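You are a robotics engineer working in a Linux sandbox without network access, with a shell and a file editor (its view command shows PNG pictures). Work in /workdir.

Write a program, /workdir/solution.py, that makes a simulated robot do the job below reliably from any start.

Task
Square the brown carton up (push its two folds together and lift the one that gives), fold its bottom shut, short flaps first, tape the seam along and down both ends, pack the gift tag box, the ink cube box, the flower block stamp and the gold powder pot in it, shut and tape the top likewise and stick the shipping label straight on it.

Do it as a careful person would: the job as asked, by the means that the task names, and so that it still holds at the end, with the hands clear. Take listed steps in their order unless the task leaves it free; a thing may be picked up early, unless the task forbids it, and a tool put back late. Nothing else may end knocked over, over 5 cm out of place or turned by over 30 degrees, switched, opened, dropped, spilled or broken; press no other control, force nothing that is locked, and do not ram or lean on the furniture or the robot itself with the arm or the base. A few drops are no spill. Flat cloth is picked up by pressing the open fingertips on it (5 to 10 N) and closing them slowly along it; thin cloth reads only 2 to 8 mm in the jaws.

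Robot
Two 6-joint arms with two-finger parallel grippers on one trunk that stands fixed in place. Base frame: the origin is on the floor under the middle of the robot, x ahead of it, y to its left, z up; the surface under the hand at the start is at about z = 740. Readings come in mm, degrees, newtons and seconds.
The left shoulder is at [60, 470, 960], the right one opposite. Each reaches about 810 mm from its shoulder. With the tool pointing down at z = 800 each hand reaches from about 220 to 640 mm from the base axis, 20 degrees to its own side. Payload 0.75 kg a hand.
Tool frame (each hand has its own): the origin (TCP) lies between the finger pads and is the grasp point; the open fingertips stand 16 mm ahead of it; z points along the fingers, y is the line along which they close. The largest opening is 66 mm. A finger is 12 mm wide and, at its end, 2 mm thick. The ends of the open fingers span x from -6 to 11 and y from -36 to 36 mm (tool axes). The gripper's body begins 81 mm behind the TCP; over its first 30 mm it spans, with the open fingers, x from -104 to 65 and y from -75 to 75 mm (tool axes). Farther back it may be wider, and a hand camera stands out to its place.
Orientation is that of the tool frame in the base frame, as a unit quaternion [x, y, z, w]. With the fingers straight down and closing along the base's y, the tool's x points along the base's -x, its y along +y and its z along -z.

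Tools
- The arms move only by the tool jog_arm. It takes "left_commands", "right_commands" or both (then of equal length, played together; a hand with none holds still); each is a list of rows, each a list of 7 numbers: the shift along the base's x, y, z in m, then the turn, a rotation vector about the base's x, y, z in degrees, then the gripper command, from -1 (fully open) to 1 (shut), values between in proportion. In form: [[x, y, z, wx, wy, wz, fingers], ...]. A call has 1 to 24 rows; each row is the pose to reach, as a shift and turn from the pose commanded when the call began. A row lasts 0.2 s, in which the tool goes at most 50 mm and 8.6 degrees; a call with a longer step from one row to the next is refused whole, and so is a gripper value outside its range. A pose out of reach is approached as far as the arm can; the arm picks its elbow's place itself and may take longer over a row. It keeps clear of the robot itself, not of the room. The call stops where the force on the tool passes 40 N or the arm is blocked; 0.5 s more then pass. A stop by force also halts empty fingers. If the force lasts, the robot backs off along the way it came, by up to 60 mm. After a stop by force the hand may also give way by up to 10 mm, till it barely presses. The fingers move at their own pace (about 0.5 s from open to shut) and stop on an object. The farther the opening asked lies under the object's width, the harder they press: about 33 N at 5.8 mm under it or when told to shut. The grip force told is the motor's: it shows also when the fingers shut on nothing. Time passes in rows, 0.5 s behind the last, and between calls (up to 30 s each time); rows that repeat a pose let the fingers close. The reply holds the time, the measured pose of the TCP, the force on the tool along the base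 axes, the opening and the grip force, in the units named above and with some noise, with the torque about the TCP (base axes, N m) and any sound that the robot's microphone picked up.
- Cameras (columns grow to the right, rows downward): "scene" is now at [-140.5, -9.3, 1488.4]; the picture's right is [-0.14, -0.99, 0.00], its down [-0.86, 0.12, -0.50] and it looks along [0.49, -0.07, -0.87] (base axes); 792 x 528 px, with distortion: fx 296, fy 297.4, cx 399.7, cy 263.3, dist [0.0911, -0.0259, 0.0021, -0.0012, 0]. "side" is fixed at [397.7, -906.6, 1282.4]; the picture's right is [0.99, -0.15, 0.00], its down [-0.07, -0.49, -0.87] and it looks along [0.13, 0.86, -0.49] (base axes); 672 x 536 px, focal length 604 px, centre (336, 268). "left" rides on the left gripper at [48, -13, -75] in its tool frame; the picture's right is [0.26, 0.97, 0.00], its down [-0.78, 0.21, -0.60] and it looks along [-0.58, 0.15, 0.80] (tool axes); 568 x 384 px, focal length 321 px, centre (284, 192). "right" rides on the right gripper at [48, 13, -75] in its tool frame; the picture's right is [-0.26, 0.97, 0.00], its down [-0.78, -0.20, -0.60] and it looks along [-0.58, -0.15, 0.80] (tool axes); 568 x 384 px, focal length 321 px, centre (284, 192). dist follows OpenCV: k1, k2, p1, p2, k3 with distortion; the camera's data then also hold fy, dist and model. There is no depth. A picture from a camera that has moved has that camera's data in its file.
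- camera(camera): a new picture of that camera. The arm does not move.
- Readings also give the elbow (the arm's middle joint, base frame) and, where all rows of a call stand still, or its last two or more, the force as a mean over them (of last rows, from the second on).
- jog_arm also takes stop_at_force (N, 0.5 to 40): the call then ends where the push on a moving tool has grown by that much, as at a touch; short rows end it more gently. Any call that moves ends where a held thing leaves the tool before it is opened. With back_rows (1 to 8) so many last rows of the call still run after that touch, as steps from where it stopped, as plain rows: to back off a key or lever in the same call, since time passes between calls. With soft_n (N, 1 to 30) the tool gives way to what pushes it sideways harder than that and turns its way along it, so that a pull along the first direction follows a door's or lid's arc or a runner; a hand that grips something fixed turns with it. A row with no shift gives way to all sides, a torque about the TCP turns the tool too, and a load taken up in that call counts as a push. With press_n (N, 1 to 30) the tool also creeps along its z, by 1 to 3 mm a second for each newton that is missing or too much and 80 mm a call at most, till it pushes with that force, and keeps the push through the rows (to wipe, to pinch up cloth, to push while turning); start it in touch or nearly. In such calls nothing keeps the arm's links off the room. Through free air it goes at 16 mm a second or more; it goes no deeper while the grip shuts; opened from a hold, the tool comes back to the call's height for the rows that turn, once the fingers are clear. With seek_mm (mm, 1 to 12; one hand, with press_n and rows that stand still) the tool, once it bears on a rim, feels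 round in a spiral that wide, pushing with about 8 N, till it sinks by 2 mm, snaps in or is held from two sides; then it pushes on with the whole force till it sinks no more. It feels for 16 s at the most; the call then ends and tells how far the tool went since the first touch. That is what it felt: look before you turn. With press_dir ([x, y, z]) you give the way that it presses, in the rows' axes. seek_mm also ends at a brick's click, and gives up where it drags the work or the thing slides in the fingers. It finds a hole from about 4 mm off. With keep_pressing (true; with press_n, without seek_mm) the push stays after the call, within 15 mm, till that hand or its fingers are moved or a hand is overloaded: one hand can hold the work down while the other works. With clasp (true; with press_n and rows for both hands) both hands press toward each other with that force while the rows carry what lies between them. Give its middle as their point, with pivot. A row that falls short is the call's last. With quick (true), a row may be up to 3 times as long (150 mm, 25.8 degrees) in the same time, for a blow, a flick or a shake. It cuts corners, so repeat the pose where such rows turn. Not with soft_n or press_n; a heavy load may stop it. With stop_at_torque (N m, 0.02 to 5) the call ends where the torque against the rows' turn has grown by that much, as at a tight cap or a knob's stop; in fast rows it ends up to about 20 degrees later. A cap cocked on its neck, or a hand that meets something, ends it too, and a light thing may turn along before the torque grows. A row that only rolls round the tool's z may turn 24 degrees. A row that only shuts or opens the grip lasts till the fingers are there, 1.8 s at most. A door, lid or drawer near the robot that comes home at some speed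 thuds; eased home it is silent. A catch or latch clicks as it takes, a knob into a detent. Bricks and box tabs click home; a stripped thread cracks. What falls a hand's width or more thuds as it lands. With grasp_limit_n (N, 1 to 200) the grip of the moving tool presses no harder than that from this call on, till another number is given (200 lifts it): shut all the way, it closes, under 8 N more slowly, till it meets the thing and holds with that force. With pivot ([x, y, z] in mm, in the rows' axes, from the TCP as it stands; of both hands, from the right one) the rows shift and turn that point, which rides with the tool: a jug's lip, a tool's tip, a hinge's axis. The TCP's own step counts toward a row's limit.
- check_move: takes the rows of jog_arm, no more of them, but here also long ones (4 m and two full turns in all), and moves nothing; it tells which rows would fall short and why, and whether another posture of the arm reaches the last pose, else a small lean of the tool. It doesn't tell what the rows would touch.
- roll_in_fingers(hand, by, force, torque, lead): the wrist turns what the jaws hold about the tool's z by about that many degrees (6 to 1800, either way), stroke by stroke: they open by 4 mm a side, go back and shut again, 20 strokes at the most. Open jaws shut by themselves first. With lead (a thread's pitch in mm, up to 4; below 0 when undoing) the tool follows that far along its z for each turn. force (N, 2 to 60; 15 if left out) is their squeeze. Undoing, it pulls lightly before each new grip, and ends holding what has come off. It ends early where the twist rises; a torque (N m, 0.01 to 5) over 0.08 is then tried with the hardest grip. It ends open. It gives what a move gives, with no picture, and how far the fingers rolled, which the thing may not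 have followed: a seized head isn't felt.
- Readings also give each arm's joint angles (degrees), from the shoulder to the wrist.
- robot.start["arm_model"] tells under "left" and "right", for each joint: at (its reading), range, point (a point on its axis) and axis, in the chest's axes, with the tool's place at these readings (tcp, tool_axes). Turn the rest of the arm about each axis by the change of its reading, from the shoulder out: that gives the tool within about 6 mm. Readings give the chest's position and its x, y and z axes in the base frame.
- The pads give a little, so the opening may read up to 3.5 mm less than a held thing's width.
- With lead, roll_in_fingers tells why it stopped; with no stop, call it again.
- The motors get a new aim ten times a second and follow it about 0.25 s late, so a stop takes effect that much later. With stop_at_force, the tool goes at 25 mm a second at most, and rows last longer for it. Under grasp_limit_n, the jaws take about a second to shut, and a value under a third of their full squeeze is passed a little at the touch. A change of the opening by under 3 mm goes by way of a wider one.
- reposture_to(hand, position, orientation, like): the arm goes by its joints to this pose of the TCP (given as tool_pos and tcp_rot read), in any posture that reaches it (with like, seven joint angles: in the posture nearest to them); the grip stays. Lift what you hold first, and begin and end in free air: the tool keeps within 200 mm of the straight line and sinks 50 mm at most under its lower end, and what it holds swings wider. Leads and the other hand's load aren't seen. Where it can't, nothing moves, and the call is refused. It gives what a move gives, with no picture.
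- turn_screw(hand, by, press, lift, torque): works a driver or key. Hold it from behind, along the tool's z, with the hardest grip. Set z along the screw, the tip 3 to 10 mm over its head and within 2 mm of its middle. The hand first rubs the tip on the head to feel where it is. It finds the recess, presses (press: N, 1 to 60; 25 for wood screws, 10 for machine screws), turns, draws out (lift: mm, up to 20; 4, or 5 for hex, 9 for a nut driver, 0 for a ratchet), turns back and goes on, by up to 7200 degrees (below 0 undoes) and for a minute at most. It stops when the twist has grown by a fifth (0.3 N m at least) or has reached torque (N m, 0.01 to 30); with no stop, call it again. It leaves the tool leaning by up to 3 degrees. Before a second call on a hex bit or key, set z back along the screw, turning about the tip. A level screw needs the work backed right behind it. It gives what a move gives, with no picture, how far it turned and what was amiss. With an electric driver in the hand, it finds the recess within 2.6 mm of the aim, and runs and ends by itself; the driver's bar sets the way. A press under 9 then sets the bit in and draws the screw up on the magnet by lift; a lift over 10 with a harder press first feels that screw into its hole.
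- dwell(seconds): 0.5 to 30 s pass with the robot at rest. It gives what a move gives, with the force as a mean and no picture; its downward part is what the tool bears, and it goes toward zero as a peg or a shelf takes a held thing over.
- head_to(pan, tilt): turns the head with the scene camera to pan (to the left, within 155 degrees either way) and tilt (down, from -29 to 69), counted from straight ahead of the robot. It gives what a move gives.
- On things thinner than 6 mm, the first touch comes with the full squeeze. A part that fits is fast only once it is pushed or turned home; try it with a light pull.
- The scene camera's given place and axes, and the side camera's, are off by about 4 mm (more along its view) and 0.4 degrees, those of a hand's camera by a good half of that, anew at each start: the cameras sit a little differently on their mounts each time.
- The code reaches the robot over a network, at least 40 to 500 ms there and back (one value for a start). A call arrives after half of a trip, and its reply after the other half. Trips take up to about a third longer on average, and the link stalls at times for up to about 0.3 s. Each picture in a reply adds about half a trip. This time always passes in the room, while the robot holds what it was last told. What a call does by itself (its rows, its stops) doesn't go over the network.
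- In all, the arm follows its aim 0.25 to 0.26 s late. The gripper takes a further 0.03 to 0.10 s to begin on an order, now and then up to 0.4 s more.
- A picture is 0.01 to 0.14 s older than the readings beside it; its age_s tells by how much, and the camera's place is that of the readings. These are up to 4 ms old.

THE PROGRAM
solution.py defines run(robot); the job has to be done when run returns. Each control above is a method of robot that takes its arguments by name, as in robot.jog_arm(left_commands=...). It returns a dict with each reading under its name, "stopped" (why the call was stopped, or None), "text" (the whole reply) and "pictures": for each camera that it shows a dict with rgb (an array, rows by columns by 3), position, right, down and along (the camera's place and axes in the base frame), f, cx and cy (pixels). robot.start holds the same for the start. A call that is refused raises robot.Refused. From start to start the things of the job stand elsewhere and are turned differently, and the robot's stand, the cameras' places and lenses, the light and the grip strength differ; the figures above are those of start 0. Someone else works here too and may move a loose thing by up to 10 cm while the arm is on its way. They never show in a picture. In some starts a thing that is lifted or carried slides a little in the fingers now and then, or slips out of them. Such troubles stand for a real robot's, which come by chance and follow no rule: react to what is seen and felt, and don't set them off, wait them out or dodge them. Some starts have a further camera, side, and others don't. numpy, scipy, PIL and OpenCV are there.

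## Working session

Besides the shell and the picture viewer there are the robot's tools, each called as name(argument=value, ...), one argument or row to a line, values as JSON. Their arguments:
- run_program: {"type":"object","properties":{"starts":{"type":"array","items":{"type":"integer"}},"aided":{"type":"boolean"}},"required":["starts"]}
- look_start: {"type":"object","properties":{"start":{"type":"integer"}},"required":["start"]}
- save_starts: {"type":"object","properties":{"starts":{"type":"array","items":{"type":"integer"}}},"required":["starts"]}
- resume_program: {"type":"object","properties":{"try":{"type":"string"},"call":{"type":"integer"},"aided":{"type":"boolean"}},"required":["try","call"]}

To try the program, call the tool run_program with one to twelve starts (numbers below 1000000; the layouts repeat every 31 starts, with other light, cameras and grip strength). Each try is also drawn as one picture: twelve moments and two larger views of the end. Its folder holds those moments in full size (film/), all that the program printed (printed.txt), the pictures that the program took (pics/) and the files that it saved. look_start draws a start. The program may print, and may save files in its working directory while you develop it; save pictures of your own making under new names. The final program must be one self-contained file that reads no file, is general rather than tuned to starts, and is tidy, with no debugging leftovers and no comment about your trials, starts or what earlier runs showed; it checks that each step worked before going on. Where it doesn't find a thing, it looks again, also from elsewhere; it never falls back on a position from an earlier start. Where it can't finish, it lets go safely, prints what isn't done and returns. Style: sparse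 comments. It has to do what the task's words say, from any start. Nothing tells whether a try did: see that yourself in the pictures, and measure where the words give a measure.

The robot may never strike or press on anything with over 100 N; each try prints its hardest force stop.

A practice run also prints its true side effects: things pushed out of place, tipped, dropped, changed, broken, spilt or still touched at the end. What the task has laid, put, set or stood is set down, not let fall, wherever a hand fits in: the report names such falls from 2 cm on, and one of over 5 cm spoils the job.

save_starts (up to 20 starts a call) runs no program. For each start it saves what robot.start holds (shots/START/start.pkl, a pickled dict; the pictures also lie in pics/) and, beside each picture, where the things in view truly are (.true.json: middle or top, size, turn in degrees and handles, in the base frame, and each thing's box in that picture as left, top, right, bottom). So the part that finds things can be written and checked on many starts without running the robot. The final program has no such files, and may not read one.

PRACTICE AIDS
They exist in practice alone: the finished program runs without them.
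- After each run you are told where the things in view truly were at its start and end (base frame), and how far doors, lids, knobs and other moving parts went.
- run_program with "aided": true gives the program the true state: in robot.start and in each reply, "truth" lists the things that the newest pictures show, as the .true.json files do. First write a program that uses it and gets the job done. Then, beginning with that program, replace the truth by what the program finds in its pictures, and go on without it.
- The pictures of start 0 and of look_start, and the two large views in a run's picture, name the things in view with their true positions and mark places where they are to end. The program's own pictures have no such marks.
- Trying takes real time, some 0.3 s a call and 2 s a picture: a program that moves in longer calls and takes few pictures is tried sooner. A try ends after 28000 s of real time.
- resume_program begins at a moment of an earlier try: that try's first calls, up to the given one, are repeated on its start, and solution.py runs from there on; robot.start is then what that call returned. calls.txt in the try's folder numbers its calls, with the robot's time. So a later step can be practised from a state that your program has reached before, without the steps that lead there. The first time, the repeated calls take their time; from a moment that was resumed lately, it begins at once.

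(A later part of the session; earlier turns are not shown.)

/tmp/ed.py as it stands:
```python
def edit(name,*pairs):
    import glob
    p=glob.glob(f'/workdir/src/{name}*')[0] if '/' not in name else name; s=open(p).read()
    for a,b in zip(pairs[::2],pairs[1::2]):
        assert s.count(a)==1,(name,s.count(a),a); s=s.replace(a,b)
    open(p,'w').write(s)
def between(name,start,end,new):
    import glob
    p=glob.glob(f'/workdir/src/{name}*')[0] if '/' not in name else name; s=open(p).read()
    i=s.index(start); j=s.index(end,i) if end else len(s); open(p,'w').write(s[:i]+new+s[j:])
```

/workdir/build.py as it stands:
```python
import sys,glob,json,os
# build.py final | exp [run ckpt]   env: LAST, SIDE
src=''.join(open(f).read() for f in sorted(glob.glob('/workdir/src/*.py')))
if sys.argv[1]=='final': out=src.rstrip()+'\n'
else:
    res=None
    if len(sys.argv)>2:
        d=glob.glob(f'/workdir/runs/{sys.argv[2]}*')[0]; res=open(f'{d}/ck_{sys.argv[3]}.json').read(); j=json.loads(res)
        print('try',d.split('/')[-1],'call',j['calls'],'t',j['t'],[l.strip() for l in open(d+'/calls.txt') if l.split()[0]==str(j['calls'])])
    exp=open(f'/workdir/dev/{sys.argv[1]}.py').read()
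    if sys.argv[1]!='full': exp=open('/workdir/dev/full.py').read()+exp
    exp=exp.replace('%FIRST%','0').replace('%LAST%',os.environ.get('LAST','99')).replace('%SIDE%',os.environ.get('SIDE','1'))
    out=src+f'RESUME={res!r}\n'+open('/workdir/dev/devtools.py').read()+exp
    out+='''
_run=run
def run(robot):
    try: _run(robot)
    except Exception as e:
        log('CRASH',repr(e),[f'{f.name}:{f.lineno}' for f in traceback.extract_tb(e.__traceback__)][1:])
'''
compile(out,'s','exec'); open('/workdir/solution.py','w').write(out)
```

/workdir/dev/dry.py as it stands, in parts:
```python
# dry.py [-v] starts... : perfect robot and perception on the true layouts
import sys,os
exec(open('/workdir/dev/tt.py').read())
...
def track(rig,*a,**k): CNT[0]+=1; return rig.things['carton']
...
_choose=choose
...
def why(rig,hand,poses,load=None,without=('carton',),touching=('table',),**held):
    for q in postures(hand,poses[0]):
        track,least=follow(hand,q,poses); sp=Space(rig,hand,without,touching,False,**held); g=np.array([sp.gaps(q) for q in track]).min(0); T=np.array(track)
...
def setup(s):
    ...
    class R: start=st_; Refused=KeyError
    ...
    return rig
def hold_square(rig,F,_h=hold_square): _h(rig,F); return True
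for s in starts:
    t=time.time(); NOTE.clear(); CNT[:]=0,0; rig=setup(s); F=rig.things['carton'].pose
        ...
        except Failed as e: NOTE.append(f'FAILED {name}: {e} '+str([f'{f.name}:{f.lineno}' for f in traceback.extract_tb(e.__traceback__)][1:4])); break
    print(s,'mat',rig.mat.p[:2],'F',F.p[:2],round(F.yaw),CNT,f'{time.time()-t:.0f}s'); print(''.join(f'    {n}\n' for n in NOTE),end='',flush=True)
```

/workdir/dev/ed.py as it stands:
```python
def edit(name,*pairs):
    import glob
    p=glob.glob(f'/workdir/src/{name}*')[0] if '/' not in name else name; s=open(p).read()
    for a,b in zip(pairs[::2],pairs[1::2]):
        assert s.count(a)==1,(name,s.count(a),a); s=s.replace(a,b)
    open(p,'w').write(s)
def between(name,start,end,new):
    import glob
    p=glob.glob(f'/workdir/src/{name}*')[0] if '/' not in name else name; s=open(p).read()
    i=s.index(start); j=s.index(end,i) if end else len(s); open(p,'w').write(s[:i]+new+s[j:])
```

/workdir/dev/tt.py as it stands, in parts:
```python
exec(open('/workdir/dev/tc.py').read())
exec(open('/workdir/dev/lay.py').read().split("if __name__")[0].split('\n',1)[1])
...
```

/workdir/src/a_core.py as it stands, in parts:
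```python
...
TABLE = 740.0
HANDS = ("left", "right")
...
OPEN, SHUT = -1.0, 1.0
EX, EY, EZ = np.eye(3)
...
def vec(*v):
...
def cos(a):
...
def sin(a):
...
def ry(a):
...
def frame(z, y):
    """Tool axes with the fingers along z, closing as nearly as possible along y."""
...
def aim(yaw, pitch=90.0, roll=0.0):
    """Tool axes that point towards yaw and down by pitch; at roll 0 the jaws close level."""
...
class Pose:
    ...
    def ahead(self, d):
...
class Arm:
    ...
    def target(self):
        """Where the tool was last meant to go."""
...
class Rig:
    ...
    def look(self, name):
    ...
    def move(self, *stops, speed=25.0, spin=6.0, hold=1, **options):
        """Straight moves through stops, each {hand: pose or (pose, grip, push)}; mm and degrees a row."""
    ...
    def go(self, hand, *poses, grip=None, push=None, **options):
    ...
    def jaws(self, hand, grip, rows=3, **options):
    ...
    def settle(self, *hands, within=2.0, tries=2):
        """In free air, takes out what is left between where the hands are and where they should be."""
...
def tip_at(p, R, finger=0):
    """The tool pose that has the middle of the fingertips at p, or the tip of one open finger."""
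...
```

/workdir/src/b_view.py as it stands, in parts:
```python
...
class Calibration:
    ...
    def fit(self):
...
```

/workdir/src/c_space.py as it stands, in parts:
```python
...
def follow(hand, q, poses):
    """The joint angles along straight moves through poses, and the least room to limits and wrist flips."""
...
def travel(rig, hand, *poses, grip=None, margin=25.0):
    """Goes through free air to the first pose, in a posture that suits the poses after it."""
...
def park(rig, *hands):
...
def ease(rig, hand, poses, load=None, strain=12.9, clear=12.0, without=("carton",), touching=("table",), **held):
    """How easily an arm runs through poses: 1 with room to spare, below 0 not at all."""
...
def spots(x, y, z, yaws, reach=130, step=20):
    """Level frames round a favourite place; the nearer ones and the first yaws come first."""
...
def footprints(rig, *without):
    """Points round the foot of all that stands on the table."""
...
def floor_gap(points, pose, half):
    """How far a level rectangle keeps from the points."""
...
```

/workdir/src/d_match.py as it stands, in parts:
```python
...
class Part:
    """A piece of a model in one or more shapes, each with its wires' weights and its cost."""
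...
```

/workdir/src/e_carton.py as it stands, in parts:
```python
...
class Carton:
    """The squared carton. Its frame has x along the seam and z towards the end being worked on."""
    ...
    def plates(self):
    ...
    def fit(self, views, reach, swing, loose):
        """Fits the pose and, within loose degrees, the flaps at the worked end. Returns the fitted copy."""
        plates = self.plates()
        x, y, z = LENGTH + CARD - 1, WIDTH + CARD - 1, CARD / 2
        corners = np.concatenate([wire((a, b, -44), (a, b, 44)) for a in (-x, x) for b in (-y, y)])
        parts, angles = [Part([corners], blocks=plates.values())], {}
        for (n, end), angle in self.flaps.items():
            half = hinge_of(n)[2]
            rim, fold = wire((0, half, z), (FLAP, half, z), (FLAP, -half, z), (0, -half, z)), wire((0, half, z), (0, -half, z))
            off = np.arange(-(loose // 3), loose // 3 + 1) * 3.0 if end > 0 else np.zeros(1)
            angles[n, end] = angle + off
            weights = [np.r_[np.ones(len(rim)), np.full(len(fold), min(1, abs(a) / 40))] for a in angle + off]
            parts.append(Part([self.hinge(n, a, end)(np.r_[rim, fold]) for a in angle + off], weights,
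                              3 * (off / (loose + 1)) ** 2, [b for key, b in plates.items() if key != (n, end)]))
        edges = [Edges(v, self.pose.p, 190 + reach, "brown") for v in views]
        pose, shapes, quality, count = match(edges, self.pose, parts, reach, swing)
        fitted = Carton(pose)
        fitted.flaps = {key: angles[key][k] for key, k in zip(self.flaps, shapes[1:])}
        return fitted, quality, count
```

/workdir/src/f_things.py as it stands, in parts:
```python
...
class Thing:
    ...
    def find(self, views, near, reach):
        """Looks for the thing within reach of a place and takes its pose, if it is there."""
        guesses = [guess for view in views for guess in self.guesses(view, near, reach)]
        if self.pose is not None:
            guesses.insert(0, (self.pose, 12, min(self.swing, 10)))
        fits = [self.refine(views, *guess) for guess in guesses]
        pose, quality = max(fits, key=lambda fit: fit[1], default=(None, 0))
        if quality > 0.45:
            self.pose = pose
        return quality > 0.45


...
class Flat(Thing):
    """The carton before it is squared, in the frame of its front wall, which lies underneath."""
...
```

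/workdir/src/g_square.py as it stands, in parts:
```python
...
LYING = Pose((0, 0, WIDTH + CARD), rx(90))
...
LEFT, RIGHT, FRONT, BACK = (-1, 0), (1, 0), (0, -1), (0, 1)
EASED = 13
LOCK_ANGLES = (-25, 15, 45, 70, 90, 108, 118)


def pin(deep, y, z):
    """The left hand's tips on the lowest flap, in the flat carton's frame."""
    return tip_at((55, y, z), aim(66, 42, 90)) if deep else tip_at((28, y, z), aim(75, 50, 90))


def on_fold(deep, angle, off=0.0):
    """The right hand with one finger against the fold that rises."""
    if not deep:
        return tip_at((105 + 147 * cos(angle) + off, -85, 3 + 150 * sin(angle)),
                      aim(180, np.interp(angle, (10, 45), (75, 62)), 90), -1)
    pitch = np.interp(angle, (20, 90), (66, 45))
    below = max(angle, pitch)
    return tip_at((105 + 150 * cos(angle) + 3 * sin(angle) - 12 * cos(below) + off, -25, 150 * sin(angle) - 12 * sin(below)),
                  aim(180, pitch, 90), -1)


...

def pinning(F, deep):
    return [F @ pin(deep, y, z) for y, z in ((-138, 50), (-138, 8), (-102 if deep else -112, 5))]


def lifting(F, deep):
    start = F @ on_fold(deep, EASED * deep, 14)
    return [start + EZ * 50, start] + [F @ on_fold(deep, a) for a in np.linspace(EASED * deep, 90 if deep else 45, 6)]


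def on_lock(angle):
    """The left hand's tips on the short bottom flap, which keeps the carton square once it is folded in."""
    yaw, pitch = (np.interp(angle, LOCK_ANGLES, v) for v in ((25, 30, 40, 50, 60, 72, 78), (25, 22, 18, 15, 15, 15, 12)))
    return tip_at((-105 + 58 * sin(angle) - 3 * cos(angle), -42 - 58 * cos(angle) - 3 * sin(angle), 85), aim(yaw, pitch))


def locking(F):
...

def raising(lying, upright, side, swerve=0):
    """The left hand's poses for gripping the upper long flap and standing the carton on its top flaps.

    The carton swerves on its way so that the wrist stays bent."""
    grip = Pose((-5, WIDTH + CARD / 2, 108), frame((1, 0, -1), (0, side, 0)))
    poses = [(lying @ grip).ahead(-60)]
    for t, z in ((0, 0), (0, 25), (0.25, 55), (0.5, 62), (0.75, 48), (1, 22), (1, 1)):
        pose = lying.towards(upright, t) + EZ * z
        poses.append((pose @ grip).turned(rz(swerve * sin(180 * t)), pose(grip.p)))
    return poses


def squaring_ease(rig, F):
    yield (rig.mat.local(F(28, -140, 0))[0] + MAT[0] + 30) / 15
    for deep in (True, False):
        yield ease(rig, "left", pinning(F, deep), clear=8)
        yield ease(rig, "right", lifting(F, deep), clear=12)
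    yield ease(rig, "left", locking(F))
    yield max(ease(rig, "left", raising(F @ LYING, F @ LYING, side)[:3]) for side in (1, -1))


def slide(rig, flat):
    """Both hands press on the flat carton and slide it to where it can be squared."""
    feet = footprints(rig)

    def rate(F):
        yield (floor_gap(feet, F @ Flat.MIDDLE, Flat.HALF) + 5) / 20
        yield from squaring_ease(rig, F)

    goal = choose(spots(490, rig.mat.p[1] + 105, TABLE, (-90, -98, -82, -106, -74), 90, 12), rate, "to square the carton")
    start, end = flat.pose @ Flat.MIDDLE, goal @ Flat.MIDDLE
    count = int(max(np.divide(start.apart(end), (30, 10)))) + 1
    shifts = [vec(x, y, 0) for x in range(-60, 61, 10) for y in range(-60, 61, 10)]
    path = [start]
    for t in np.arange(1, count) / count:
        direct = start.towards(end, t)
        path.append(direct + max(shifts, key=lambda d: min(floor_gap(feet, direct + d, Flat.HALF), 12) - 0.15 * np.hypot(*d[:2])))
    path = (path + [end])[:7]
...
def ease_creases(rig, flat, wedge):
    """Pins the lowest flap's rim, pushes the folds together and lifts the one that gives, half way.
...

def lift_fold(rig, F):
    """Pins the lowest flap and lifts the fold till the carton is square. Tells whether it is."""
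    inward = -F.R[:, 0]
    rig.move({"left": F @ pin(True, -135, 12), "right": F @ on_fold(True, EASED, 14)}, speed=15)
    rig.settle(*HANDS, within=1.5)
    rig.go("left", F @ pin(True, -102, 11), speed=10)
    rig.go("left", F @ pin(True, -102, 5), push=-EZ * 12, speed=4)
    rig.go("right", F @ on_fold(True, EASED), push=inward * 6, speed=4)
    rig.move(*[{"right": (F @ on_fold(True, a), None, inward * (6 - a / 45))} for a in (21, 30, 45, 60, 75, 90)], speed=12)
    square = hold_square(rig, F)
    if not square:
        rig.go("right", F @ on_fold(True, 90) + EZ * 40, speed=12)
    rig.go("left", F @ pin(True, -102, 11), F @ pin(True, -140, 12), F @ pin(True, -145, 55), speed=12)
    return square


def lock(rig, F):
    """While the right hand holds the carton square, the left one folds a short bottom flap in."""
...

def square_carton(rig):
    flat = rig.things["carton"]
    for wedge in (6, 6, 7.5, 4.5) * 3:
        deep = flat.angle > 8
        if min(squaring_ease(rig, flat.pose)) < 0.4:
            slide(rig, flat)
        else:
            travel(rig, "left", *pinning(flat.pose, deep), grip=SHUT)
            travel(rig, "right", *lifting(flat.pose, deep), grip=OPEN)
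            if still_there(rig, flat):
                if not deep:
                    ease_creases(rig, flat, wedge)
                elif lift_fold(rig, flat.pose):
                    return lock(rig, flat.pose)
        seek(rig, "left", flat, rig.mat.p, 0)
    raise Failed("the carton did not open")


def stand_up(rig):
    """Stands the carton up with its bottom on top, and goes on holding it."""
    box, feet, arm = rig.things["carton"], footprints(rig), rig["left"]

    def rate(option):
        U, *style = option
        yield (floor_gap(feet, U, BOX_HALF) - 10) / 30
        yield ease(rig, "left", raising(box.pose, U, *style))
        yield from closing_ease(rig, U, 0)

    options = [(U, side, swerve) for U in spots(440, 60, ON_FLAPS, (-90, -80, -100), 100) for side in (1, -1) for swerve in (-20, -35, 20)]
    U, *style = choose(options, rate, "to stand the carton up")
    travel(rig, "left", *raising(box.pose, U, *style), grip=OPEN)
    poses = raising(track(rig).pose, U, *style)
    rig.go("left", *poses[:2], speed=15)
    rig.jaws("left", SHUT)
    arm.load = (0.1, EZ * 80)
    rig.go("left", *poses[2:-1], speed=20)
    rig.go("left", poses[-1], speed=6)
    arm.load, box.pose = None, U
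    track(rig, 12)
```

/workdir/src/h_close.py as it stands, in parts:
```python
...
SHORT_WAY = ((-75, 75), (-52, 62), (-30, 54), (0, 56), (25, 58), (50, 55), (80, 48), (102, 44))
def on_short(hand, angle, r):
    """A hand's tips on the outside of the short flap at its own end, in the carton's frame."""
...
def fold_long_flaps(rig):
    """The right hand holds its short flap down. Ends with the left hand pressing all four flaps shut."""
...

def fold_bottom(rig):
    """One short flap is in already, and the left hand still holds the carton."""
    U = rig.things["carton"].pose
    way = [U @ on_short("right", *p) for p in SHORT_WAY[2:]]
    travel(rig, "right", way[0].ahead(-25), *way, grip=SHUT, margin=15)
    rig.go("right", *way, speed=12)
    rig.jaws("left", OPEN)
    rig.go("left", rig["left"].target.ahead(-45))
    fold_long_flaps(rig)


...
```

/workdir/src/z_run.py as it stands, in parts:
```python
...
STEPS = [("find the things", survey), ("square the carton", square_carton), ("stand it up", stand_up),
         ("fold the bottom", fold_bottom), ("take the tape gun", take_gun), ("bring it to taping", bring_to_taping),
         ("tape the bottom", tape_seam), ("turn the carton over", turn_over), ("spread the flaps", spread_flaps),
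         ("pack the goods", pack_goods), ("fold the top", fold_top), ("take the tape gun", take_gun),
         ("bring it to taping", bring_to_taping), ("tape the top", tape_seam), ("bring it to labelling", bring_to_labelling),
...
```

```bash
cd /workdir; D=$(ls -d runs/* | tail -1); tail -12 $D/log.txt | cut -c1-220;  python3 mont.py v/a.png 4 1.0 130,130,500,400 $(ls $D/v*_side.jpg | tail -9 | head -8)
```

```text
[60 109s] still_there:1571 True [54, -31, 55] flat [496.8  75.4] y-85 a14 true ([493.0, 75.0, 742.0], -85.0) [13.8]
[73 158s] lock:2352 q0.50 n220 d18 box [504.  91.] y-83 [0, 0, 0, 0] err [3.8 8.6 0.4] [2. 0. 1.] true [0, -1, 0, 0] th95
[76 161s] held box [504.  91.] y-83 [0, 0, 0, 0] err [  6.  -11.7   5.9] [ 7. -0.  1.] true [2, -1, 0, 0] th110 le[ 3.  -3.1  0.6] F[-1  2  4] re[-8.2  6.9  0.3] F[-9 -4 13]
[79 164s] -25 box [504.  91.] y-83 [0, 0, 0, 0] err [  5.9 -11.6   6.3] [ 7. -0.  0.] true [1, -1, 0, 0] th110 le[ 1.5  0.1 -1.6] F[-5  2  5] re[-8.2  7.1  0.1] F[-7 -4 11]
[82 166s] 15 box [504.  91.] y-83 [0, 0, 0, 0] err [8.2 9.3 8.6] [11.  0. -6.] true [5, -1, 0, -1] th127 le[-0.7  2.1 -2.6] F[-4  5  4] re[ -4.6  -0.1 -13.1] F[-1 -2  7]
[85 169s] 45 box [504.  91.] y-83 [0, 0, 0, 0] err [ 5.8 17.3 -2.2] [ 6.  0. -5.] true [4, -1, 0, -1] th135 le[ 0.2  6.  -6.7] F[-6  8  2] re[ -2.5  -2.9 -14.9] F[-2 -5  8]
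[88 171s] 70 box [504.  91.] y-83 [0, 0, 0, 0] err [-2.6 20.9 -4.2] [ 2.  0. -6.] true [8, -1, 0, -4] th135 le[  0.4  10.5 -12.3] F[-7 13  3] re[  5.4 -10.4 -15.1] F[ 3 -7  9]
[91 173s] 90 box [504.  91.] y-83 [0, 0, 0, 0] err [-14.1  27.9  -3.8] [ 2.  0. -2.] true [17, -1, 0, -11] th135 le[  0.9  11.5 -10.2] F[-11  17   2] re[ 11.1 -15.6 -15. ] F[ 5 -9 10]
[94 176s] 108 box [504.  91.] y-83 [0, 0, 0, 0] err [-25.7  33.3  -2.5] [2. 0. 3.] true [27, -1, 0, -20] th135 le[ 4.2 11.7 -7.7] F[-10  17   4] re[ 14.2 -18.5 -15.5] F[  7 -10   9]
[97 178s] 118 box [504.  91.] y-83 [0, 0, 0, 0] err [-30.5  35.3  -1.5] [3. 0. 5.] true [29, -1, 0, -21] th135 le[ 3.9 12.1 -7.7] F[-8 17  5] re[ 14.8 -19.2 -15.7] F[ 6 -9  8]
[97 178s] FAILED square the carton end ['square_carton:1640', 'lock:2356'] le[ 3.9 12.1 -7.7] F[-8 17  5] re[ 14.8 -19.2 -15.7] F[ 6 -9  8]
[99 178s] box [504.  91.] y-83 [0, 0, 0, 0] err [-30.5  35.3  -1.5] [3. 0. 5.] true [29, -1, 0, -21] th135
```

View /workdir/v/a.png

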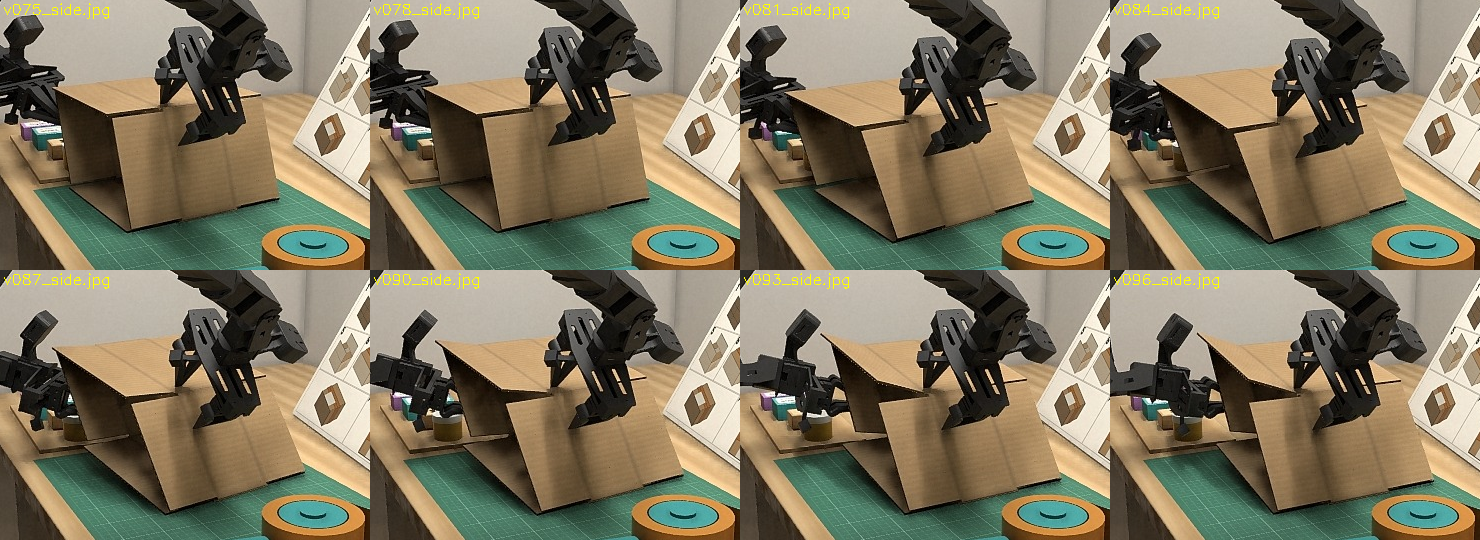

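```bash
cd /workdir/dev; python3 - <<'E'
from ed import *
between('g_','    pitch = np.interp(angle, (20, 90)','def pinning','''    yaw, pitch = np.interp(angle, (45, OVERBENT), (180, 155)), np.interp(angle, (20, 90, OVERBENT), (66, 45, 32))
    fold = vec(105 + off, -25, 0) + ry(-angle) @ vec(150, 0, -3 * sin(angle))
    return tip_at(fold - ry(-max(angle, pitch)) @ EX * 12, aim(yaw, pitch, 90), -1)


''')
between('g_','def on_lock(','def raising','')
edit('g_','EASED = 13\nLOCK_ANGLES = (-25, 15, 45, 70, 90, 108, 118)','EASED, OVERBENT = 13, 138',
'90 if deep else 45, 6)','OVERBENT if deep else 45, 8)',
'    yield ease(rig, "left", locking(F))\n','',
'spots(490, rig.mat.p[1] + 105, TABLE, (-90, -98, -82, -106, -74), 90, 12)','spots(465, rig.mat.p[1] + 105, TABLE, (-90, -98, -82, -106, -74), 96, 12)')
between('g_','def lift_fold(','def square_carton','''def lift_fold(rig, flat):
    """Pins the lowest flap and lifts the fold so far past upright that the carton springs back square."""
    F = flat.pose
    rig.move({"left": F @ pin(True, -135, 12), "right": F @ on_fold(True, EASED, 14)}, speed=15)
    rig.settle(*HANDS, within=1.5)
    rig.go("left", F @ pin(True, -102, 11), speed=10)
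    rig.go("left", F @ pin(True, -102, 5), push=-EZ * 12, speed=4)
    rig.go("right", F @ on_fold(True, EASED), push=-F.R[:, 0] * 6, speed=4)
    rig.move(*[{"right": (F @ on_fold(True, a), None, F.R @ vec(-5, 0, 4 * min(cos(a), 0)))}
               for a in np.linspace(21, OVERBENT, 9)], speed=12)
    back = [F @ on_fold(True, *p) for p in ((120, 0), (100, 0), (85, 10), (80, 30))]
    rig.go("right", *back, back[-1] + EZ * 40, speed=15)
    rig.go("left", F @ pin(True, -102, 11), F @ pin(True, -140, 12), F @ pin(True, -145, 55), speed=12)
    park(rig, "right")
    box = Carton(F @ LYING)
    box.shear = 5
    box, quality, _ = box.fit([rig.look("scene")], 30, 15, 0)
    if quality > 0.42:
        rig.things["carton"] = box


''')
edit('g_','''                if not deep:
                    ease_creases(rig, flat, wedge)
                elif lift_fold(rig, flat.pose):
                    return lock(rig, flat.pose)
''','''                lift_fold(rig, flat) if deep else ease_creases(rig, flat, wedge)
            if rig.things["carton"] is not flat:
                return
''',
'''    """Stands the carton up with its bottom on top, and goes on holding it."""''','''    """Stands the carton up with its bottom on top."""''',
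'''    arm.load, box.pose = None, U
    track(rig, 12)
''','''    arm.load, box.pose = None, U
    rig.jaws("left", OPEN)
    rig.go("left", arm.target.ahead(-60))
    track(rig, 12, 35)
''')
edit('e_','''        self.pose = pose
''','''        self.pose, self.shear = pose, 0.0
''','''        parts, angles = [Part([corners], blocks=plates.values())], {}
''','''        skew = np.eye(3) + np.outer(EY, EX) * sin(self.shear)
        parts, angles = [Part([corners @ skew], blocks=plates.values())], {}
''','(np.r_[rim, fold]) for a in angle + off]','(np.r_[rim, fold]) @ skew for a in angle + off]',
'''        fitted = Carton(pose)
''','''        fitted = copy.copy(self)
        fitted.pose = pose
''')
between('h_','def fold_bottom(',None,'''def fold_flaps(rig):
    """Both hands fold the short flaps in together; the long ones follow."""
    box = rig.things["carton"]
    way = [p for p in SHORT_WAY if p[0] > min(box.flaps[LEFT, 1], box.flaps[RIGHT, 1]) - 40]
    for h in HANDS:
        poses = [box.pose @ on_short(h, *p) for p in way]
        travel(rig, h, poses[0].ahead(-20), *poses, grip=SHUT, margin=15)
    U = track(rig, 15).pose
    rig.move(*[{h: U @ on_short(h, *p) for h in HANDS} for p in way], speed=10)
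    box.shear = 0
    rig.go("left", U @ on_short("left", 60, 50), U @ on_short("left", 60, 50).ahead(-60), speed=15)
    box.flaps[LEFT, 1] = 55
    fold_long_flaps(rig)


''')
edit('z_','fold_bottom)','fold_flaps)','fold_top)','fold_flaps)')
edit('/workdir/dev/dry.py','def hold_square(rig,F,_h=hold_square): _h(rig,F); return True\n','Carton.fit=lambda self,*a: (self,1,200)\n')
E
cd ..; (N=4 python3 dev/dry.py 0 1 2 3 4 5 6 7 8 9 10 11 12 13 14 15 > /tmp/d1 & N=4 python3 dev/dry.py 16 17 18 19 20 21 22 23 24 25 26 27 28 29 30 > /tmp/d2; wait); cat /tmp/d1 /tmp/d2 | cut -c1-170 | grep -B1 "^ " | grep -v "^--"
```

```text
6 mat [452. 112.] F [440. 225.] -90 [132, 1075] 45s
    to square the carton #153 [0.2, 1.0, 0.1, 0.3, 1.0, 1.0, 1.0] 4s
    to square the carton #153 [0.2, 1.0, 0.1, 0.3, 1.0, 1.0, 1.0] 4s
    to square the carton #153 [0.2, 1.0, 0.1, 0.3, 1.0, 1.0, 1.0] 3s
    to square the carton #153 [0.2, 1.0, 0.1, 0.3, 1.0, 1.0, 1.0] 3s
    to square the carton #153 [0.2, 1.0, 0.1, 0.3, 1.0, 1.0, 1.0] 3s
    to square the carton #153 [0.2, 1.0, 0.1, 0.3, 1.0, 1.0, 1.0] 3s
    to square the carton #153 [0.2, 1.0, 0.1, 0.3, 1.0, 1.0, 1.0] 3s
    to square the carton #153 [0.2, 1.0, 0.1, 0.3, 1.0, 1.0, 1.0] 3s
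    to square the carton #153 [0.2, 1.0, 0.1, 0.3, 1.0, 1.0, 1.0] 3s
    to square the carton #153 [0.2, 1.0, 0.1, 0.3, 1.0, 1.0, 1.0] 4s
    to square the carton #153 [0.2, 1.0, 0.1, 0.3, 1.0, 1.0, 1.0] 3s
    to square the carton #153 [0.2, 1.0, 0.1, 0.3, 1.0, 1.0, 1.0] 4s
    FAILED square the carton: the carton did not open ['square_carton:1611']
8 mat [444. 116.] F [437. 188.] -83 [132, 1074] 40s
    to square the carton #153 [0.5, 1.0, 0.1, 0.2, 1.0, 1.0, 1.0] 3s
    to square the carton #153 [0.5, 1.0, 0.1, 0.2, 1.0, 1.0, 1.0] 3s
    to square the carton #153 [0.5, 1.0, 0.1, 0.2, 1.0, 1.0, 1.0] 3s
    to square the carton #153 [0.5, 1.0, 0.1, 0.2, 1.0, 1.0, 1.0] 3s
    to square the carton #153 [0.5, 1.0, 0.1, 0.2, 1.0, 1.0, 1.0] 3s
    to square the carton #153 [0.5, 1.0, 0.1, 0.2, 1.0, 1.0, 1.0] 3s
    to square the carton #153 [0.5, 1.0, 0.1, 0.2, 1.0, 1.0, 1.0] 3s
    to square the carton #153 [0.5, 1.0, 0.1, 0.2, 1.0, 1.0, 1.0] 3s
    to square the carton #153 [0.5, 1.0, 0.1, 0.2, 1.0, 1.0, 1.0] 3s
    to square the carton #153 [0.5, 1.0, 0.1, 0.2, 1.0, 1.0, 1.0] 3s
    to square the carton #153 [0.5, 1.0, 0.1, 0.2, 1.0, 1.0, 1.0] 3s
    to square the carton #153 [0.5, 1.0, 0.1, 0.2, 1.0, 1.0, 1.0] 3s
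    FAILED square the carton: the carton did not open ['square_carton:1611']
14 mat [500. 116.] F [461. 254.] -74 [132, 1052] 38s
    to square the carton #254 [1.0, 1.0, 0.9, 0.3, 0.8, 1.0, 0.4] 3s
    to square the carton #254 [1.0, 1.0, 0.9, 0.3, 0.8, 1.0, 0.4] 3s
    to square the carton #254 [1.0, 1.0, 0.9, 0.3, 0.8, 1.0, 0.4] 3s
    to square the carton #254 [1.0, 1.0, 0.9, 0.3, 0.8, 1.0, 0.4] 3s
    to square the carton #254 [1.0, 1.0, 0.9, 0.3, 0.8, 1.0, 0.4] 3s
    to square the carton #254 [1.0, 1.0, 0.9, 0.3, 0.8, 1.0, 0.4] 3s
    to square the carton #254 [1.0, 1.0, 0.9, 0.3, 0.8, 1.0, 0.4] 3s
    to square the carton #254 [1.0, 1.0, 0.9, 0.3, 0.8, 1.0, 0.4] 3s
    to square the carton #254 [1.0, 1.0, 0.9, 0.3, 0.8, 1.0, 0.4] 3s
    to square the carton #254 [1.0, 1.0, 0.9, 0.3, 0.8, 1.0, 0.4] 3s
    to square the carton #254 [1.0, 1.0, 0.9, 0.3, 0.8, 1.0, 0.4] 3s
    to square the carton #254 [1.0, 1.0, 0.9, 0.3, 0.8, 1.0, 0.4] 3s
    FAILED square the carton: the carton did not open ['square_carton:1611']
17 mat [396.  60.] F [351. 160.] -79 [89, 722] 10s
    lift_fold:1579 r:tape gun -1
19 mat [460. 116.] F [506.1 222.9] -101 [134, 1078] 46s
    to square the carton #153 [0.1, 1.0, 0.1, 0.2, 1.0, 1.0, 1.0] 3s
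    to square the carton #153 [0.1, 1.0, 0.1, 0.2, 1.0, 1.0, 1.0] 3s
    to square the carton #153 [0.1, 1.0, 0.1, 0.2, 1.0, 1.0, 1.0] 4s
    to square the carton #153 [0.1, 1.0, 0.1, 0.2, 1.0, 1.0, 1.0] 4s
    to square the carton #153 [0.1, 1.0, 0.1, 0.2, 1.0, 1.0, 1.0] 3s
    to square the carton #153 [0.1, 1.0, 0.1, 0.2, 1.0, 1.0, 1.0] 4s
    to square the carton #153 [0.1, 1.0, 0.1, 0.2, 1.0, 1.0, 1.0] 3s
    to square the carton #153 [0.1, 1.0, 0.1, 0.2, 1.0, 1.0, 1.0] 3s
    to square the carton #153 [0.1, 1.0, 0.1, 0.2, 1.0, 1.0, 1.0] 3s
    to square the carton #153 [0.1, 1.0, 0.1, 0.2, 1.0, 1.0, 1.0] 3s
    to square the carton #153 [0.1, 1.0, 0.1, 0.2, 1.0, 1.0, 1.0] 4s
    to square the carton #153 [0.1, 1.0, 0.1, 0.2, 1.0, 1.0, 1.0] 4s
    FAILED square the carton: the carton did not open ['square_carton:1611']
21 mat [448. 112.] F [400. 215.] -108 [132, 1085] 35s
    to square the carton #12 [0.6, 1.0, 0.0, 0.2, 1.0, 1.0, 0.3] 3s
    to square the carton #12 [0.6, 1.0, 0.0, 0.2, 1.0, 1.0, 0.3] 3s
    to square the carton #12 [0.6, 1.0, 0.0, 0.2, 1.0, 1.0, 0.3] 2s
    to square the carton #12 [0.6, 1.0, 0.0, 0.2, 1.0, 1.0, 0.3] 3s
    to square the carton #12 [0.6, 1.0, 0.0, 0.2, 1.0, 1.0, 0.3] 3s
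    to square the carton #12 [0.6, 1.0, 0.0, 0.2, 1.0, 1.0, 0.3] 3s
    to square the carton #12 [0.6, 1.0, 0.0, 0.2, 1.0, 1.0, 0.3] 3s
    to square the carton #12 [0.6, 1.0, 0.0, 0.2, 1.0, 1.0, 0.3] 3s
    to square the carton #12 [0.6, 1.0, 0.0, 0.2, 1.0, 1.0, 0.3] 3s
    to square the carton #12 [0.6, 1.0, 0.0, 0.2, 1.0, 1.0, 0.3] 3s
    to square the carton #12 [0.6, 1.0, 0.0, 0.2, 1.0, 1.0, 0.3] 3s
    to square the carton #12 [0.6, 1.0, 0.0, 0.2, 1.0, 1.0, 0.3] 3s
    FAILED square the carton: the carton did not open ['square_carton:1611']
23 mat [396.  68.] F [427. 197.] -90 [88, 730] 4s
    to square the carton #181 [0.8, 1.0, 0.6, 0.5, 1.0, 1.0, 1.0] 3s
27 mat [512. 120.] F [447. 225.] -81 [0, 0] 2s
    FAILED square the carton: there is no room to square the carton ['square_carton:1602', 'slide:1526', 'choose:32']
30 mat [440. 116.] F [550. 157.] 178 [132, 1085] 38s
    to square the carton #132 [1.0, 1.0, 1.0, 0.4, 1.0, 0.8, 0.8] 3s
    to square the carton #132 [1.0, 1.0, 1.0, 0.4, 1.0, 0.8, 0.8] 3s
    to square the carton #132 [1.0, 1.0, 1.0, 0.4, 1.0, 0.8, 0.8] 3s
    to square the carton #132 [1.0, 1.0, 1.0, 0.4, 1.0, 0.8, 0.8] 3s
    to square the carton #132 [1.0, 1.0, 1.0, 0.4, 1.0, 0.8, 0.8] 3s
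    to square the carton #132 [1.0, 1.0, 1.0, 0.4, 1.0, 0.8, 0.8] 3s
    to square the carton #132 [1.0, 1.0, 1.0, 0.4, 1.0, 0.8, 0.8] 3s
    to square the carton #132 [1.0, 1.0, 1.0, 0.4, 1.0, 0.8, 0.8] 3s
    to square the carton #132 [1.0, 1.0, 1.0, 0.4, 1.0, 0.8, 0.8] 3s
    to square the carton #132 [1.0, 1.0, 1.0, 0.4, 1.0, 0.8, 0.8] 3s
    to square the carton #132 [1.0, 1.0, 1.0, 0.4, 1.0, 0.8, 0.8] 3s
    to square the carton #132 [1.0, 1.0, 1.0, 0.4, 1.0, 0.8, 0.8] 3s
    FAILED square the carton: the carton did not open ['square_carton:1611']
```

```bash
cd /workdir; sed -i "s/for n in NOTE)/for n in dict.fromkeys(re.sub(r' \\\\d+s\$','',n) for n in NOTE))/; s/^import sys,os/import sys,os,re/" dev/dry.py; cat > /tmp/s1.py <<'E'
import sys; sys.argv=['x','99']
src_=open('/workdir/dev/dry.py').read(); exec(src_[:src_.index('for s in starts:')])
_on=on_fold
def mk(Y,P,D,P90=45):
    def on_fold(deep,angle,off=0.):
        if not deep: return _on(deep,angle,off)
        yaw, pitch = np.interp(angle, (45, OVERBENT), (180, Y)), np.interp(angle, (20, 90, OVERBENT), (66, P90, P))
        fold = vec(105 + off, -25, 0) + ry(-angle) @ vec(150, 0, -3 * sin(angle))
        return tip_at(fold - ry(-max(angle, pitch)) @ EX * np.interp(angle,(70,OVERBENT),(12,D)), aim(yaw, pitch, 90), -1)
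    return on_fold
for s in (27,6,14):
    rig=setup(s); feet=footprints(rig)
    def rate(F):
        yield (floor_gap(feet, F @ Flat.MIDDLE, Flat.HALF) + 5) / 20
        yield from squaring_ease(rig, F)
    for par in ((155,32,12),(145,22,12),(145,22,35),(145,30,45),(150,26,35,38)):
        on_fold=mk(*par)
        try: F=_choose(spots(465, rig.mat.p[1] + 105, TABLE, (-90, -98, -82, -106, -74), 96, 12), rate, 'x')
        except Failed: print(s,par,'none'); continue
        print(s,par,F.p[:2],round(F.yaw),np.minimum(list(rate(F)),1))
    why(rig,'right',lifting(F,True))
E
python3 /tmp/s1.py | grep -v "least -1"
```

```text
27 (155, 32, 12) none
27 (145, 22, 12) [441. 213.] -74 [1.  0.8 0.9 0.2 0.8 0.8 0.4]
27 (145, 22, 35) [441. 213.] -74 [1.  0.8 0.9 0.2 0.8 0.8 0.4]
27 (145, 30, 45) [477. 201.] -90 [0.5 1.  0.8 0.5 1.  1.  0.4]
27 (150, 26, 35, 38) [477. 201.] -90 [0.5 1.  0.8 0.5 1.  1.  0.4]
    right least 6 n 22 minq4 8.0 gap -3.0 tape gun torque 12.0 [42. 44. 68. 22. 54. 31.] [58. 64. 45. 11.  8. 78.]
    right least 6 n 22 minq4 8.0 gap -3.0 tape gun torque 12.0 [  42.   44.   68. -158.  -54. -149.] [  58.   64.   45. -169.   -8. -102.]
6 (155, 32, 12) [477. 181.] -98 [0.2 1.  0.1 0.3 1.  1.  1. ]
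6 (145, 22, 12) [465. 205.] -82 [1.  1.  1.  0.5 1.  0.9 0.5]
6 (145, 22, 35) [441. 217.] -74 [1.  1.  0.9 0.5 0.8 0.7 0.4]
6 (145, 30, 45) [465. 205.] -82 [1.  1.  1.  0.5 1.  0.9 0.5]
6 (150, 26, 35, 38) [465. 205.] -82 [1.  1.  1.  0.5 1.  0.9 0.5]
    right least 6 n 22 minq4 13.0 gap -7.0 tape gun torque 12.0 [40. 50. 56. 23. 63. 23.] [57. 64. 45. 54. 13. 32.]
    right least 6 n 22 minq4 13.0 gap -7.0 tape gun torque 12.0 [  40.   50.   56. -157.  -63. -157.] [  57.   64.   45. -126.  -13. -148.]
fake gun
14 (155, 32, 12) [441. 197.] -74 [1.  1.  0.9 0.3 0.8 1.  0.4]
14 (145, 22, 12) [441. 209.] -74 [1.  1.  0.9 0.6 0.8 1.  0.4]
14 (145, 22, 35) [477. 209.] -82 [1.  1.  1.  0.4 1.  1.  0.5]
14 (145, 30, 45) [477. 185.] -90 [0.7 1.  0.8 0.7 1.  1.  0.6]
14 (150, 26, 35, 38) [477. 185.] -90 [0.7 1.  0.8 0.5 1.  1.  0.6]
    right least 6 n 22 minq4 4.0 gap 2.0 tape gun torque 11.8 [41. 42. 72. 23. 52. 29.] [57. 60. 53. 33.  4. 56.]
    right least 6 n 22 minq4 4.0 gap 2.0 tape gun torque 11.8 [  41.   42.   72. -157.  -52. -151.] [  57.   60.   53. -147.   -4. -124.]
```

```bash
cd /workdir/dev; python3 - <<'E'
from ed import *
edit('g_','''def pin(deep, y, z):
    """The left hand's tips on the lowest flap, in the flat carton's frame."""
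    return tip_at((55, y, z)''','''def drawn(angle):
    """How far the left hand has drawn the lowest wall to the right, which spares the right arm its reach."""
    return EX * np.interp(angle, (75, OVERBENT), (0, 70))


def pin(deep, y, z):
    """The left hand's tips on the lowest flap, in the flat carton's frame."""
    return tip_at((55, y, z)''',
'(180, 155)), np.interp(angle, (20, 90, OVERBENT), (66, 45, 32))','(180, 165)), np.interp(angle, (20, 90), (66, 45))',
'fold = vec(105 + off, -25, 0) + ry','fold = vec(105 + off, -25, 0) + drawn(angle) + ry',
'''    return [F @ pin(deep, y, z) for y, z in ((-138, 50), (-138, 8), (-102 if deep else -112, 5))]
''','''    way = [pin(deep, y, z) for y, z in ((-138, 50), (-138, 8), (-102 if deep else -112, 5))]
    return [F @ pose for pose in way + [way[-1] + drawn(OVERBENT * deep)]]
''')
between('g_','    rig.move(*[{"right": (F @ on_fold(True, a), None, F.R','    park(rig, "right")','''    rig.move(*[{"left": (F @ (pin(True, -102, 5) + drawn(a)), None, -EZ * 15), "right": (F @ on_fold(True, a), None, -F.R[:, 0] * 5)}
               for a in np.linspace(21, OVERBENT, 9)], speed=10)
    F = F + F.R @ drawn(OVERBENT)
    back = [F @ (on_fold(True, a, off) - drawn(a)) for a, off in ((120, 0), (100, 0), (85, 10), (80, 30))]
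    rig.go("right", *back, back[-1] + EZ * 40, speed=15)
    rig.go("left", F @ pin(True, -102, 11), F @ pin(True, -140, 12), F @ pin(True, -145, 55), speed=12)
''')
E
cd ..; (N=4 timeout 250 python3 dev/dry.py 0 1 2 3 4 5 6 7 8 9 10 11 12 13 14 15 > /tmp/d1 & N=4 timeout 250 python3 dev/dry.py 16 17 18 19 20 21 22 23 24 25 26 27 28 29 30 > /tmp/d2; wait); cat /tmp/d1 /tmp/d2 | cut -c1-170 | grep -B1 "^ " | grep -v "^--"; LAST=3 python3 build.py full 060_start1 0
```

```text
3 mat [408.  16.] F [453.  85.] -179 [89, 732] 3s
    ease_creases:1568 l:ink cube box -2
    lift_fold:1595 l:room -13
6 mat [452. 112.] F [440. 225.] -90 [88, 710] 5s
    lift_fold:1595 l:room -7
7 mat [508. -32.] F [506.2  83.3] -109 [76, 606] 3s
    lift_fold:1595 l:room -8
8 mat [444. 116.] F [437. 188.] -83 [88, 712] 5s
    lift_fold:1595 l:room -7
13 mat [448.  12.] F [451. 120.] -88 [88, 720] 2s
    lift_fold:1595 l:room -9
14 mat [500. 116.] F [461. 254.] -74 [89, 716] 5s
    lift_fold:1595 l:room -7
16 mat [500.  12.] F [503. 143.] -108 [77, 631] 2s
    lift_fold:1595 l:room -10
19 mat [460. 116.] F [506.1 222.9] -101 [88, 708] 6s
    lift_fold:1595 l:room -7
20 mat [496.  68.] F [496. 186.] -115 [76, 618] 1s
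    lift_fold:1595 l:room -18
21 mat [448. 112.] F [400. 215.] -108 [89, 719] 5s
    to square the carton #19 [0.6, 1.0, 0.8, 0.5, 1.0, 1.0, 0.5]
    lift_fold:1585 r:tape gun -6
    lift_fold:1589 r:tape gun -3
23 mat [396.  68.] F [427. 197.] -90 [89, 715] 4s
    lift_fold:1595 l:room -7
25 mat [448.  64.] F [386. 119.] -25 [100, 827] 6s
    lift_fold:1595 l:room -9
27 mat [512. 120.] F [447. 225.] -81 [89, 716] 4s
    to square the carton #19 [0.5, 1.0, 0.8, 0.5, 1.0, 1.0, 0.4]
    lift_fold:1585 r:tape gun -3
    lift_fold:1589 r:tape gun -0
30 mat [440. 116.] F [550. 157.] 178 [100, 828] 7s
    lift_fold:1595 l:room -7
try 060_start1 call 34 t 55.8 ['34 56.0 s camera']
```

resume_program(
  try="060_start1",
  call=34,
  aided=true,
)

```text
start 1: the program ran to its end; ended at 137 s after 35 calls; force stops 1, the hardest at 40 N; side effects: wc carton back is still touched; picture: runs/062_start1/film.png
truly, at the start (base frame, mm): brown carton middle [486.0, 75.0, 742.0], turned -84.0 degrees; gift tag box middle [414.0, 386.0, 763.0], turned 177.0 degrees; brown carton inside top [446.0, 71.0, 818.0], turned -84.0 degrees; ink cube box middle [417.0, 456.0, 761.0], turned 177.0 degrees; flower block stamp middle [410.0, 312.0, 761.0], turned 177.0 degrees; gold powder pot middle [407.0, 240.0, 768.0], turned 177.0 degrees; shipping label middle [450.0, -440.0, 815.0], turned -112.0 degrees; brown carton back bottom flap middle [417.0, -82.0, 751.0], turned to 0.0 degrees (shut 90.0, open 0.0); brown carton right bottom flap middle [424.0, -112.0, 744.0], turned to -0.0 degrees (shut 90.0, open 0.0); brown carton front bottom flap middle [402.0, 67.0, 742.0], turned to 0.0 degrees (shut 90.0, open 0.0); brown carton left bottom flap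 middle [403.0, 97.0, 748.0], turned to 0.0 degrees (shut 90.0, open 0.0); brown carton back wall middle [500.0, -74.0, 751.0], turned to 178.0 degrees (shut 90.0, open 0.0); brown carton right wall middle [503.0, -104.0, 744.0], turned to 2.0 degrees (shut 90.0, open 0.0); brown carton left wall middle [483.0, 105.0, 748.0], turned to 2.0 degrees (shut 90.0, open 0.0); brown carton back top flap middle [584.0, -66.0, 751.0], turned to 0.0 degrees (shut 90.0, open 0.0); order board middle [412.0, 348.0, 744.0], turned 177.0 degrees
truly, at the end (base frame, mm): brown carton middle [506.0, 79.0, 742.0], turned -83.0 degrees; gift tag box middle [414.0, 386.0, 763.0], turned 177.0 degrees; brown carton inside top [467.0, 74.0, 818.0], turned -83.0 degrees; ink cube box middle [417.0, 456.0, 761.0], turned 177.0 degrees; flower block stamp middle [410.0, 312.0, 761.0], turned 177.0 degrees; gold powder pot middle [407.0, 240.0, 768.0], turned 177.0 degrees; shipping label middle [450.0, -440.0, 815.0], turned -112.0 degrees; brown carton right wall middle [516.0, 0.0, 814.0], turned to 111.3 degrees (shut 90.0, open 0.0); brown carton right bottom flap middle [436.0, -10.0, 814.0], turned to -0.9 degrees (shut 90.0, open 0.0); brown carton back wall middle [499.0, 133.0, 885.0], turned to 68.7 degrees (shut 90.0, open 0.0); brown carton front bottom flap middle [423.0, 69.0, 742.0], turned to 0.7 degrees (shut 90.0, open 0.0); brown carton back bottom flap middle [416.0, 123.0, 885.0], turned to -0.3 degrees (shut 90.0, open 0.0); brown carton right top flap middle [595.0, 10.0, 814.0], turned to -0.0 degrees (shut 90.0, open 0.0); brown carton back top flap middle [583.0, 143.0, 885.0], turned to 0.0 degrees (shut 90.0, open 0.0); brown carton front top flap middle [589.0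, 89.0, 742.0], turned to 0.0 degrees (shut 90.0, open 0.0); brown carton left wall middle [490.0, 212.0, 813.0], turned to 111.3 degrees (shut 90.0, open 0.0)
truly, parts that move: brown carton back bottom flap turns from 90 (shut) to 0 (open) degrees: 0 at the start, -0.3 to 0 on the way, -0.3 at the end; brown carton right bottom flap turns from 90 (shut) to 0 (open) degrees: -0 at the start, -1.6 to 3 on the way, -0.9 at the end; brown carton front bottom flap turns from 90 (shut) to 0 (open) degrees: 0 at the start, -0.1 to 0.7 on the way, 0.7 at the end; brown carton left bottom flap turns from 90 (shut) to 0 (open) degrees: 0 at the start, 0 to 0.2 on the way, 0.2 at the end; brown carton back wall turns from 90 (shut) to 0 (open) degrees: 178 at the start, 68.7 to 178 on the way, 68.7 at the end; brown carton right wall turns from 90 (shut) to 0 (open) degrees: 2 at the start, 2 to 111.3 on the way, 111.3 at the end; brown carton left wall turns from 90 (shut) to 0 (open) degrees: 2 at the start, 2 to 111.3 on the way, 111.3 at the end; brown carton back top flap turns from 90 (shut) to 0 (open) degrees: 0 at the start, 0 to 0 on the way, 0 at the end
```

```bash
cd /workdir; D=$(ls -d runs/* | tail -1); tail -14 $D/log.txt | cut -c1-220;  python3 mont.py v/a.png 4 0.8 130,60,560,420 $(ls $D/v*_side.jpg | tail -8)
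```

```text
[40 66s] still_there:1559 True [76, 13, 77] flat [496.3  76.2] y-85 a2 true ([486.0, 75.0, 742.0], -84.0) [2.0, 2.0]
[53 92s] <genexpr>:1413 True [33, 2, 34] flat [496.1  74. ] y-86 a18 true ([496.0, 75.0, 742.0], -85.0) [13.6, 13.6]
[59 102s] still_there:1559 True [53, -38, 53] flat [499.1  75.2] y-85 a14 true ([496.0, 75.0, 742.0], -85.0) [13.6]
[67 136s]   text: stops so far: 1, the hardest at 40 N
[67 136s]   text: stopped in row 5 (left hand): the force on the tool passed its limit at 40 N (the readings are from after the stop); the commanded pose is now the measured one
[67 136s] FAILED square the carton a move was stopped: stopped in row 5 (left hand): the force on the tool passed its limit at 40 N (the readings are from after the stop); the commanded pose is now the measured one ['squ
[69 136s] flat [499.1  75.2] y-85 a14 true ([506.0, 79.0, 742.0], -83.0) [111.3, 111.3]
```

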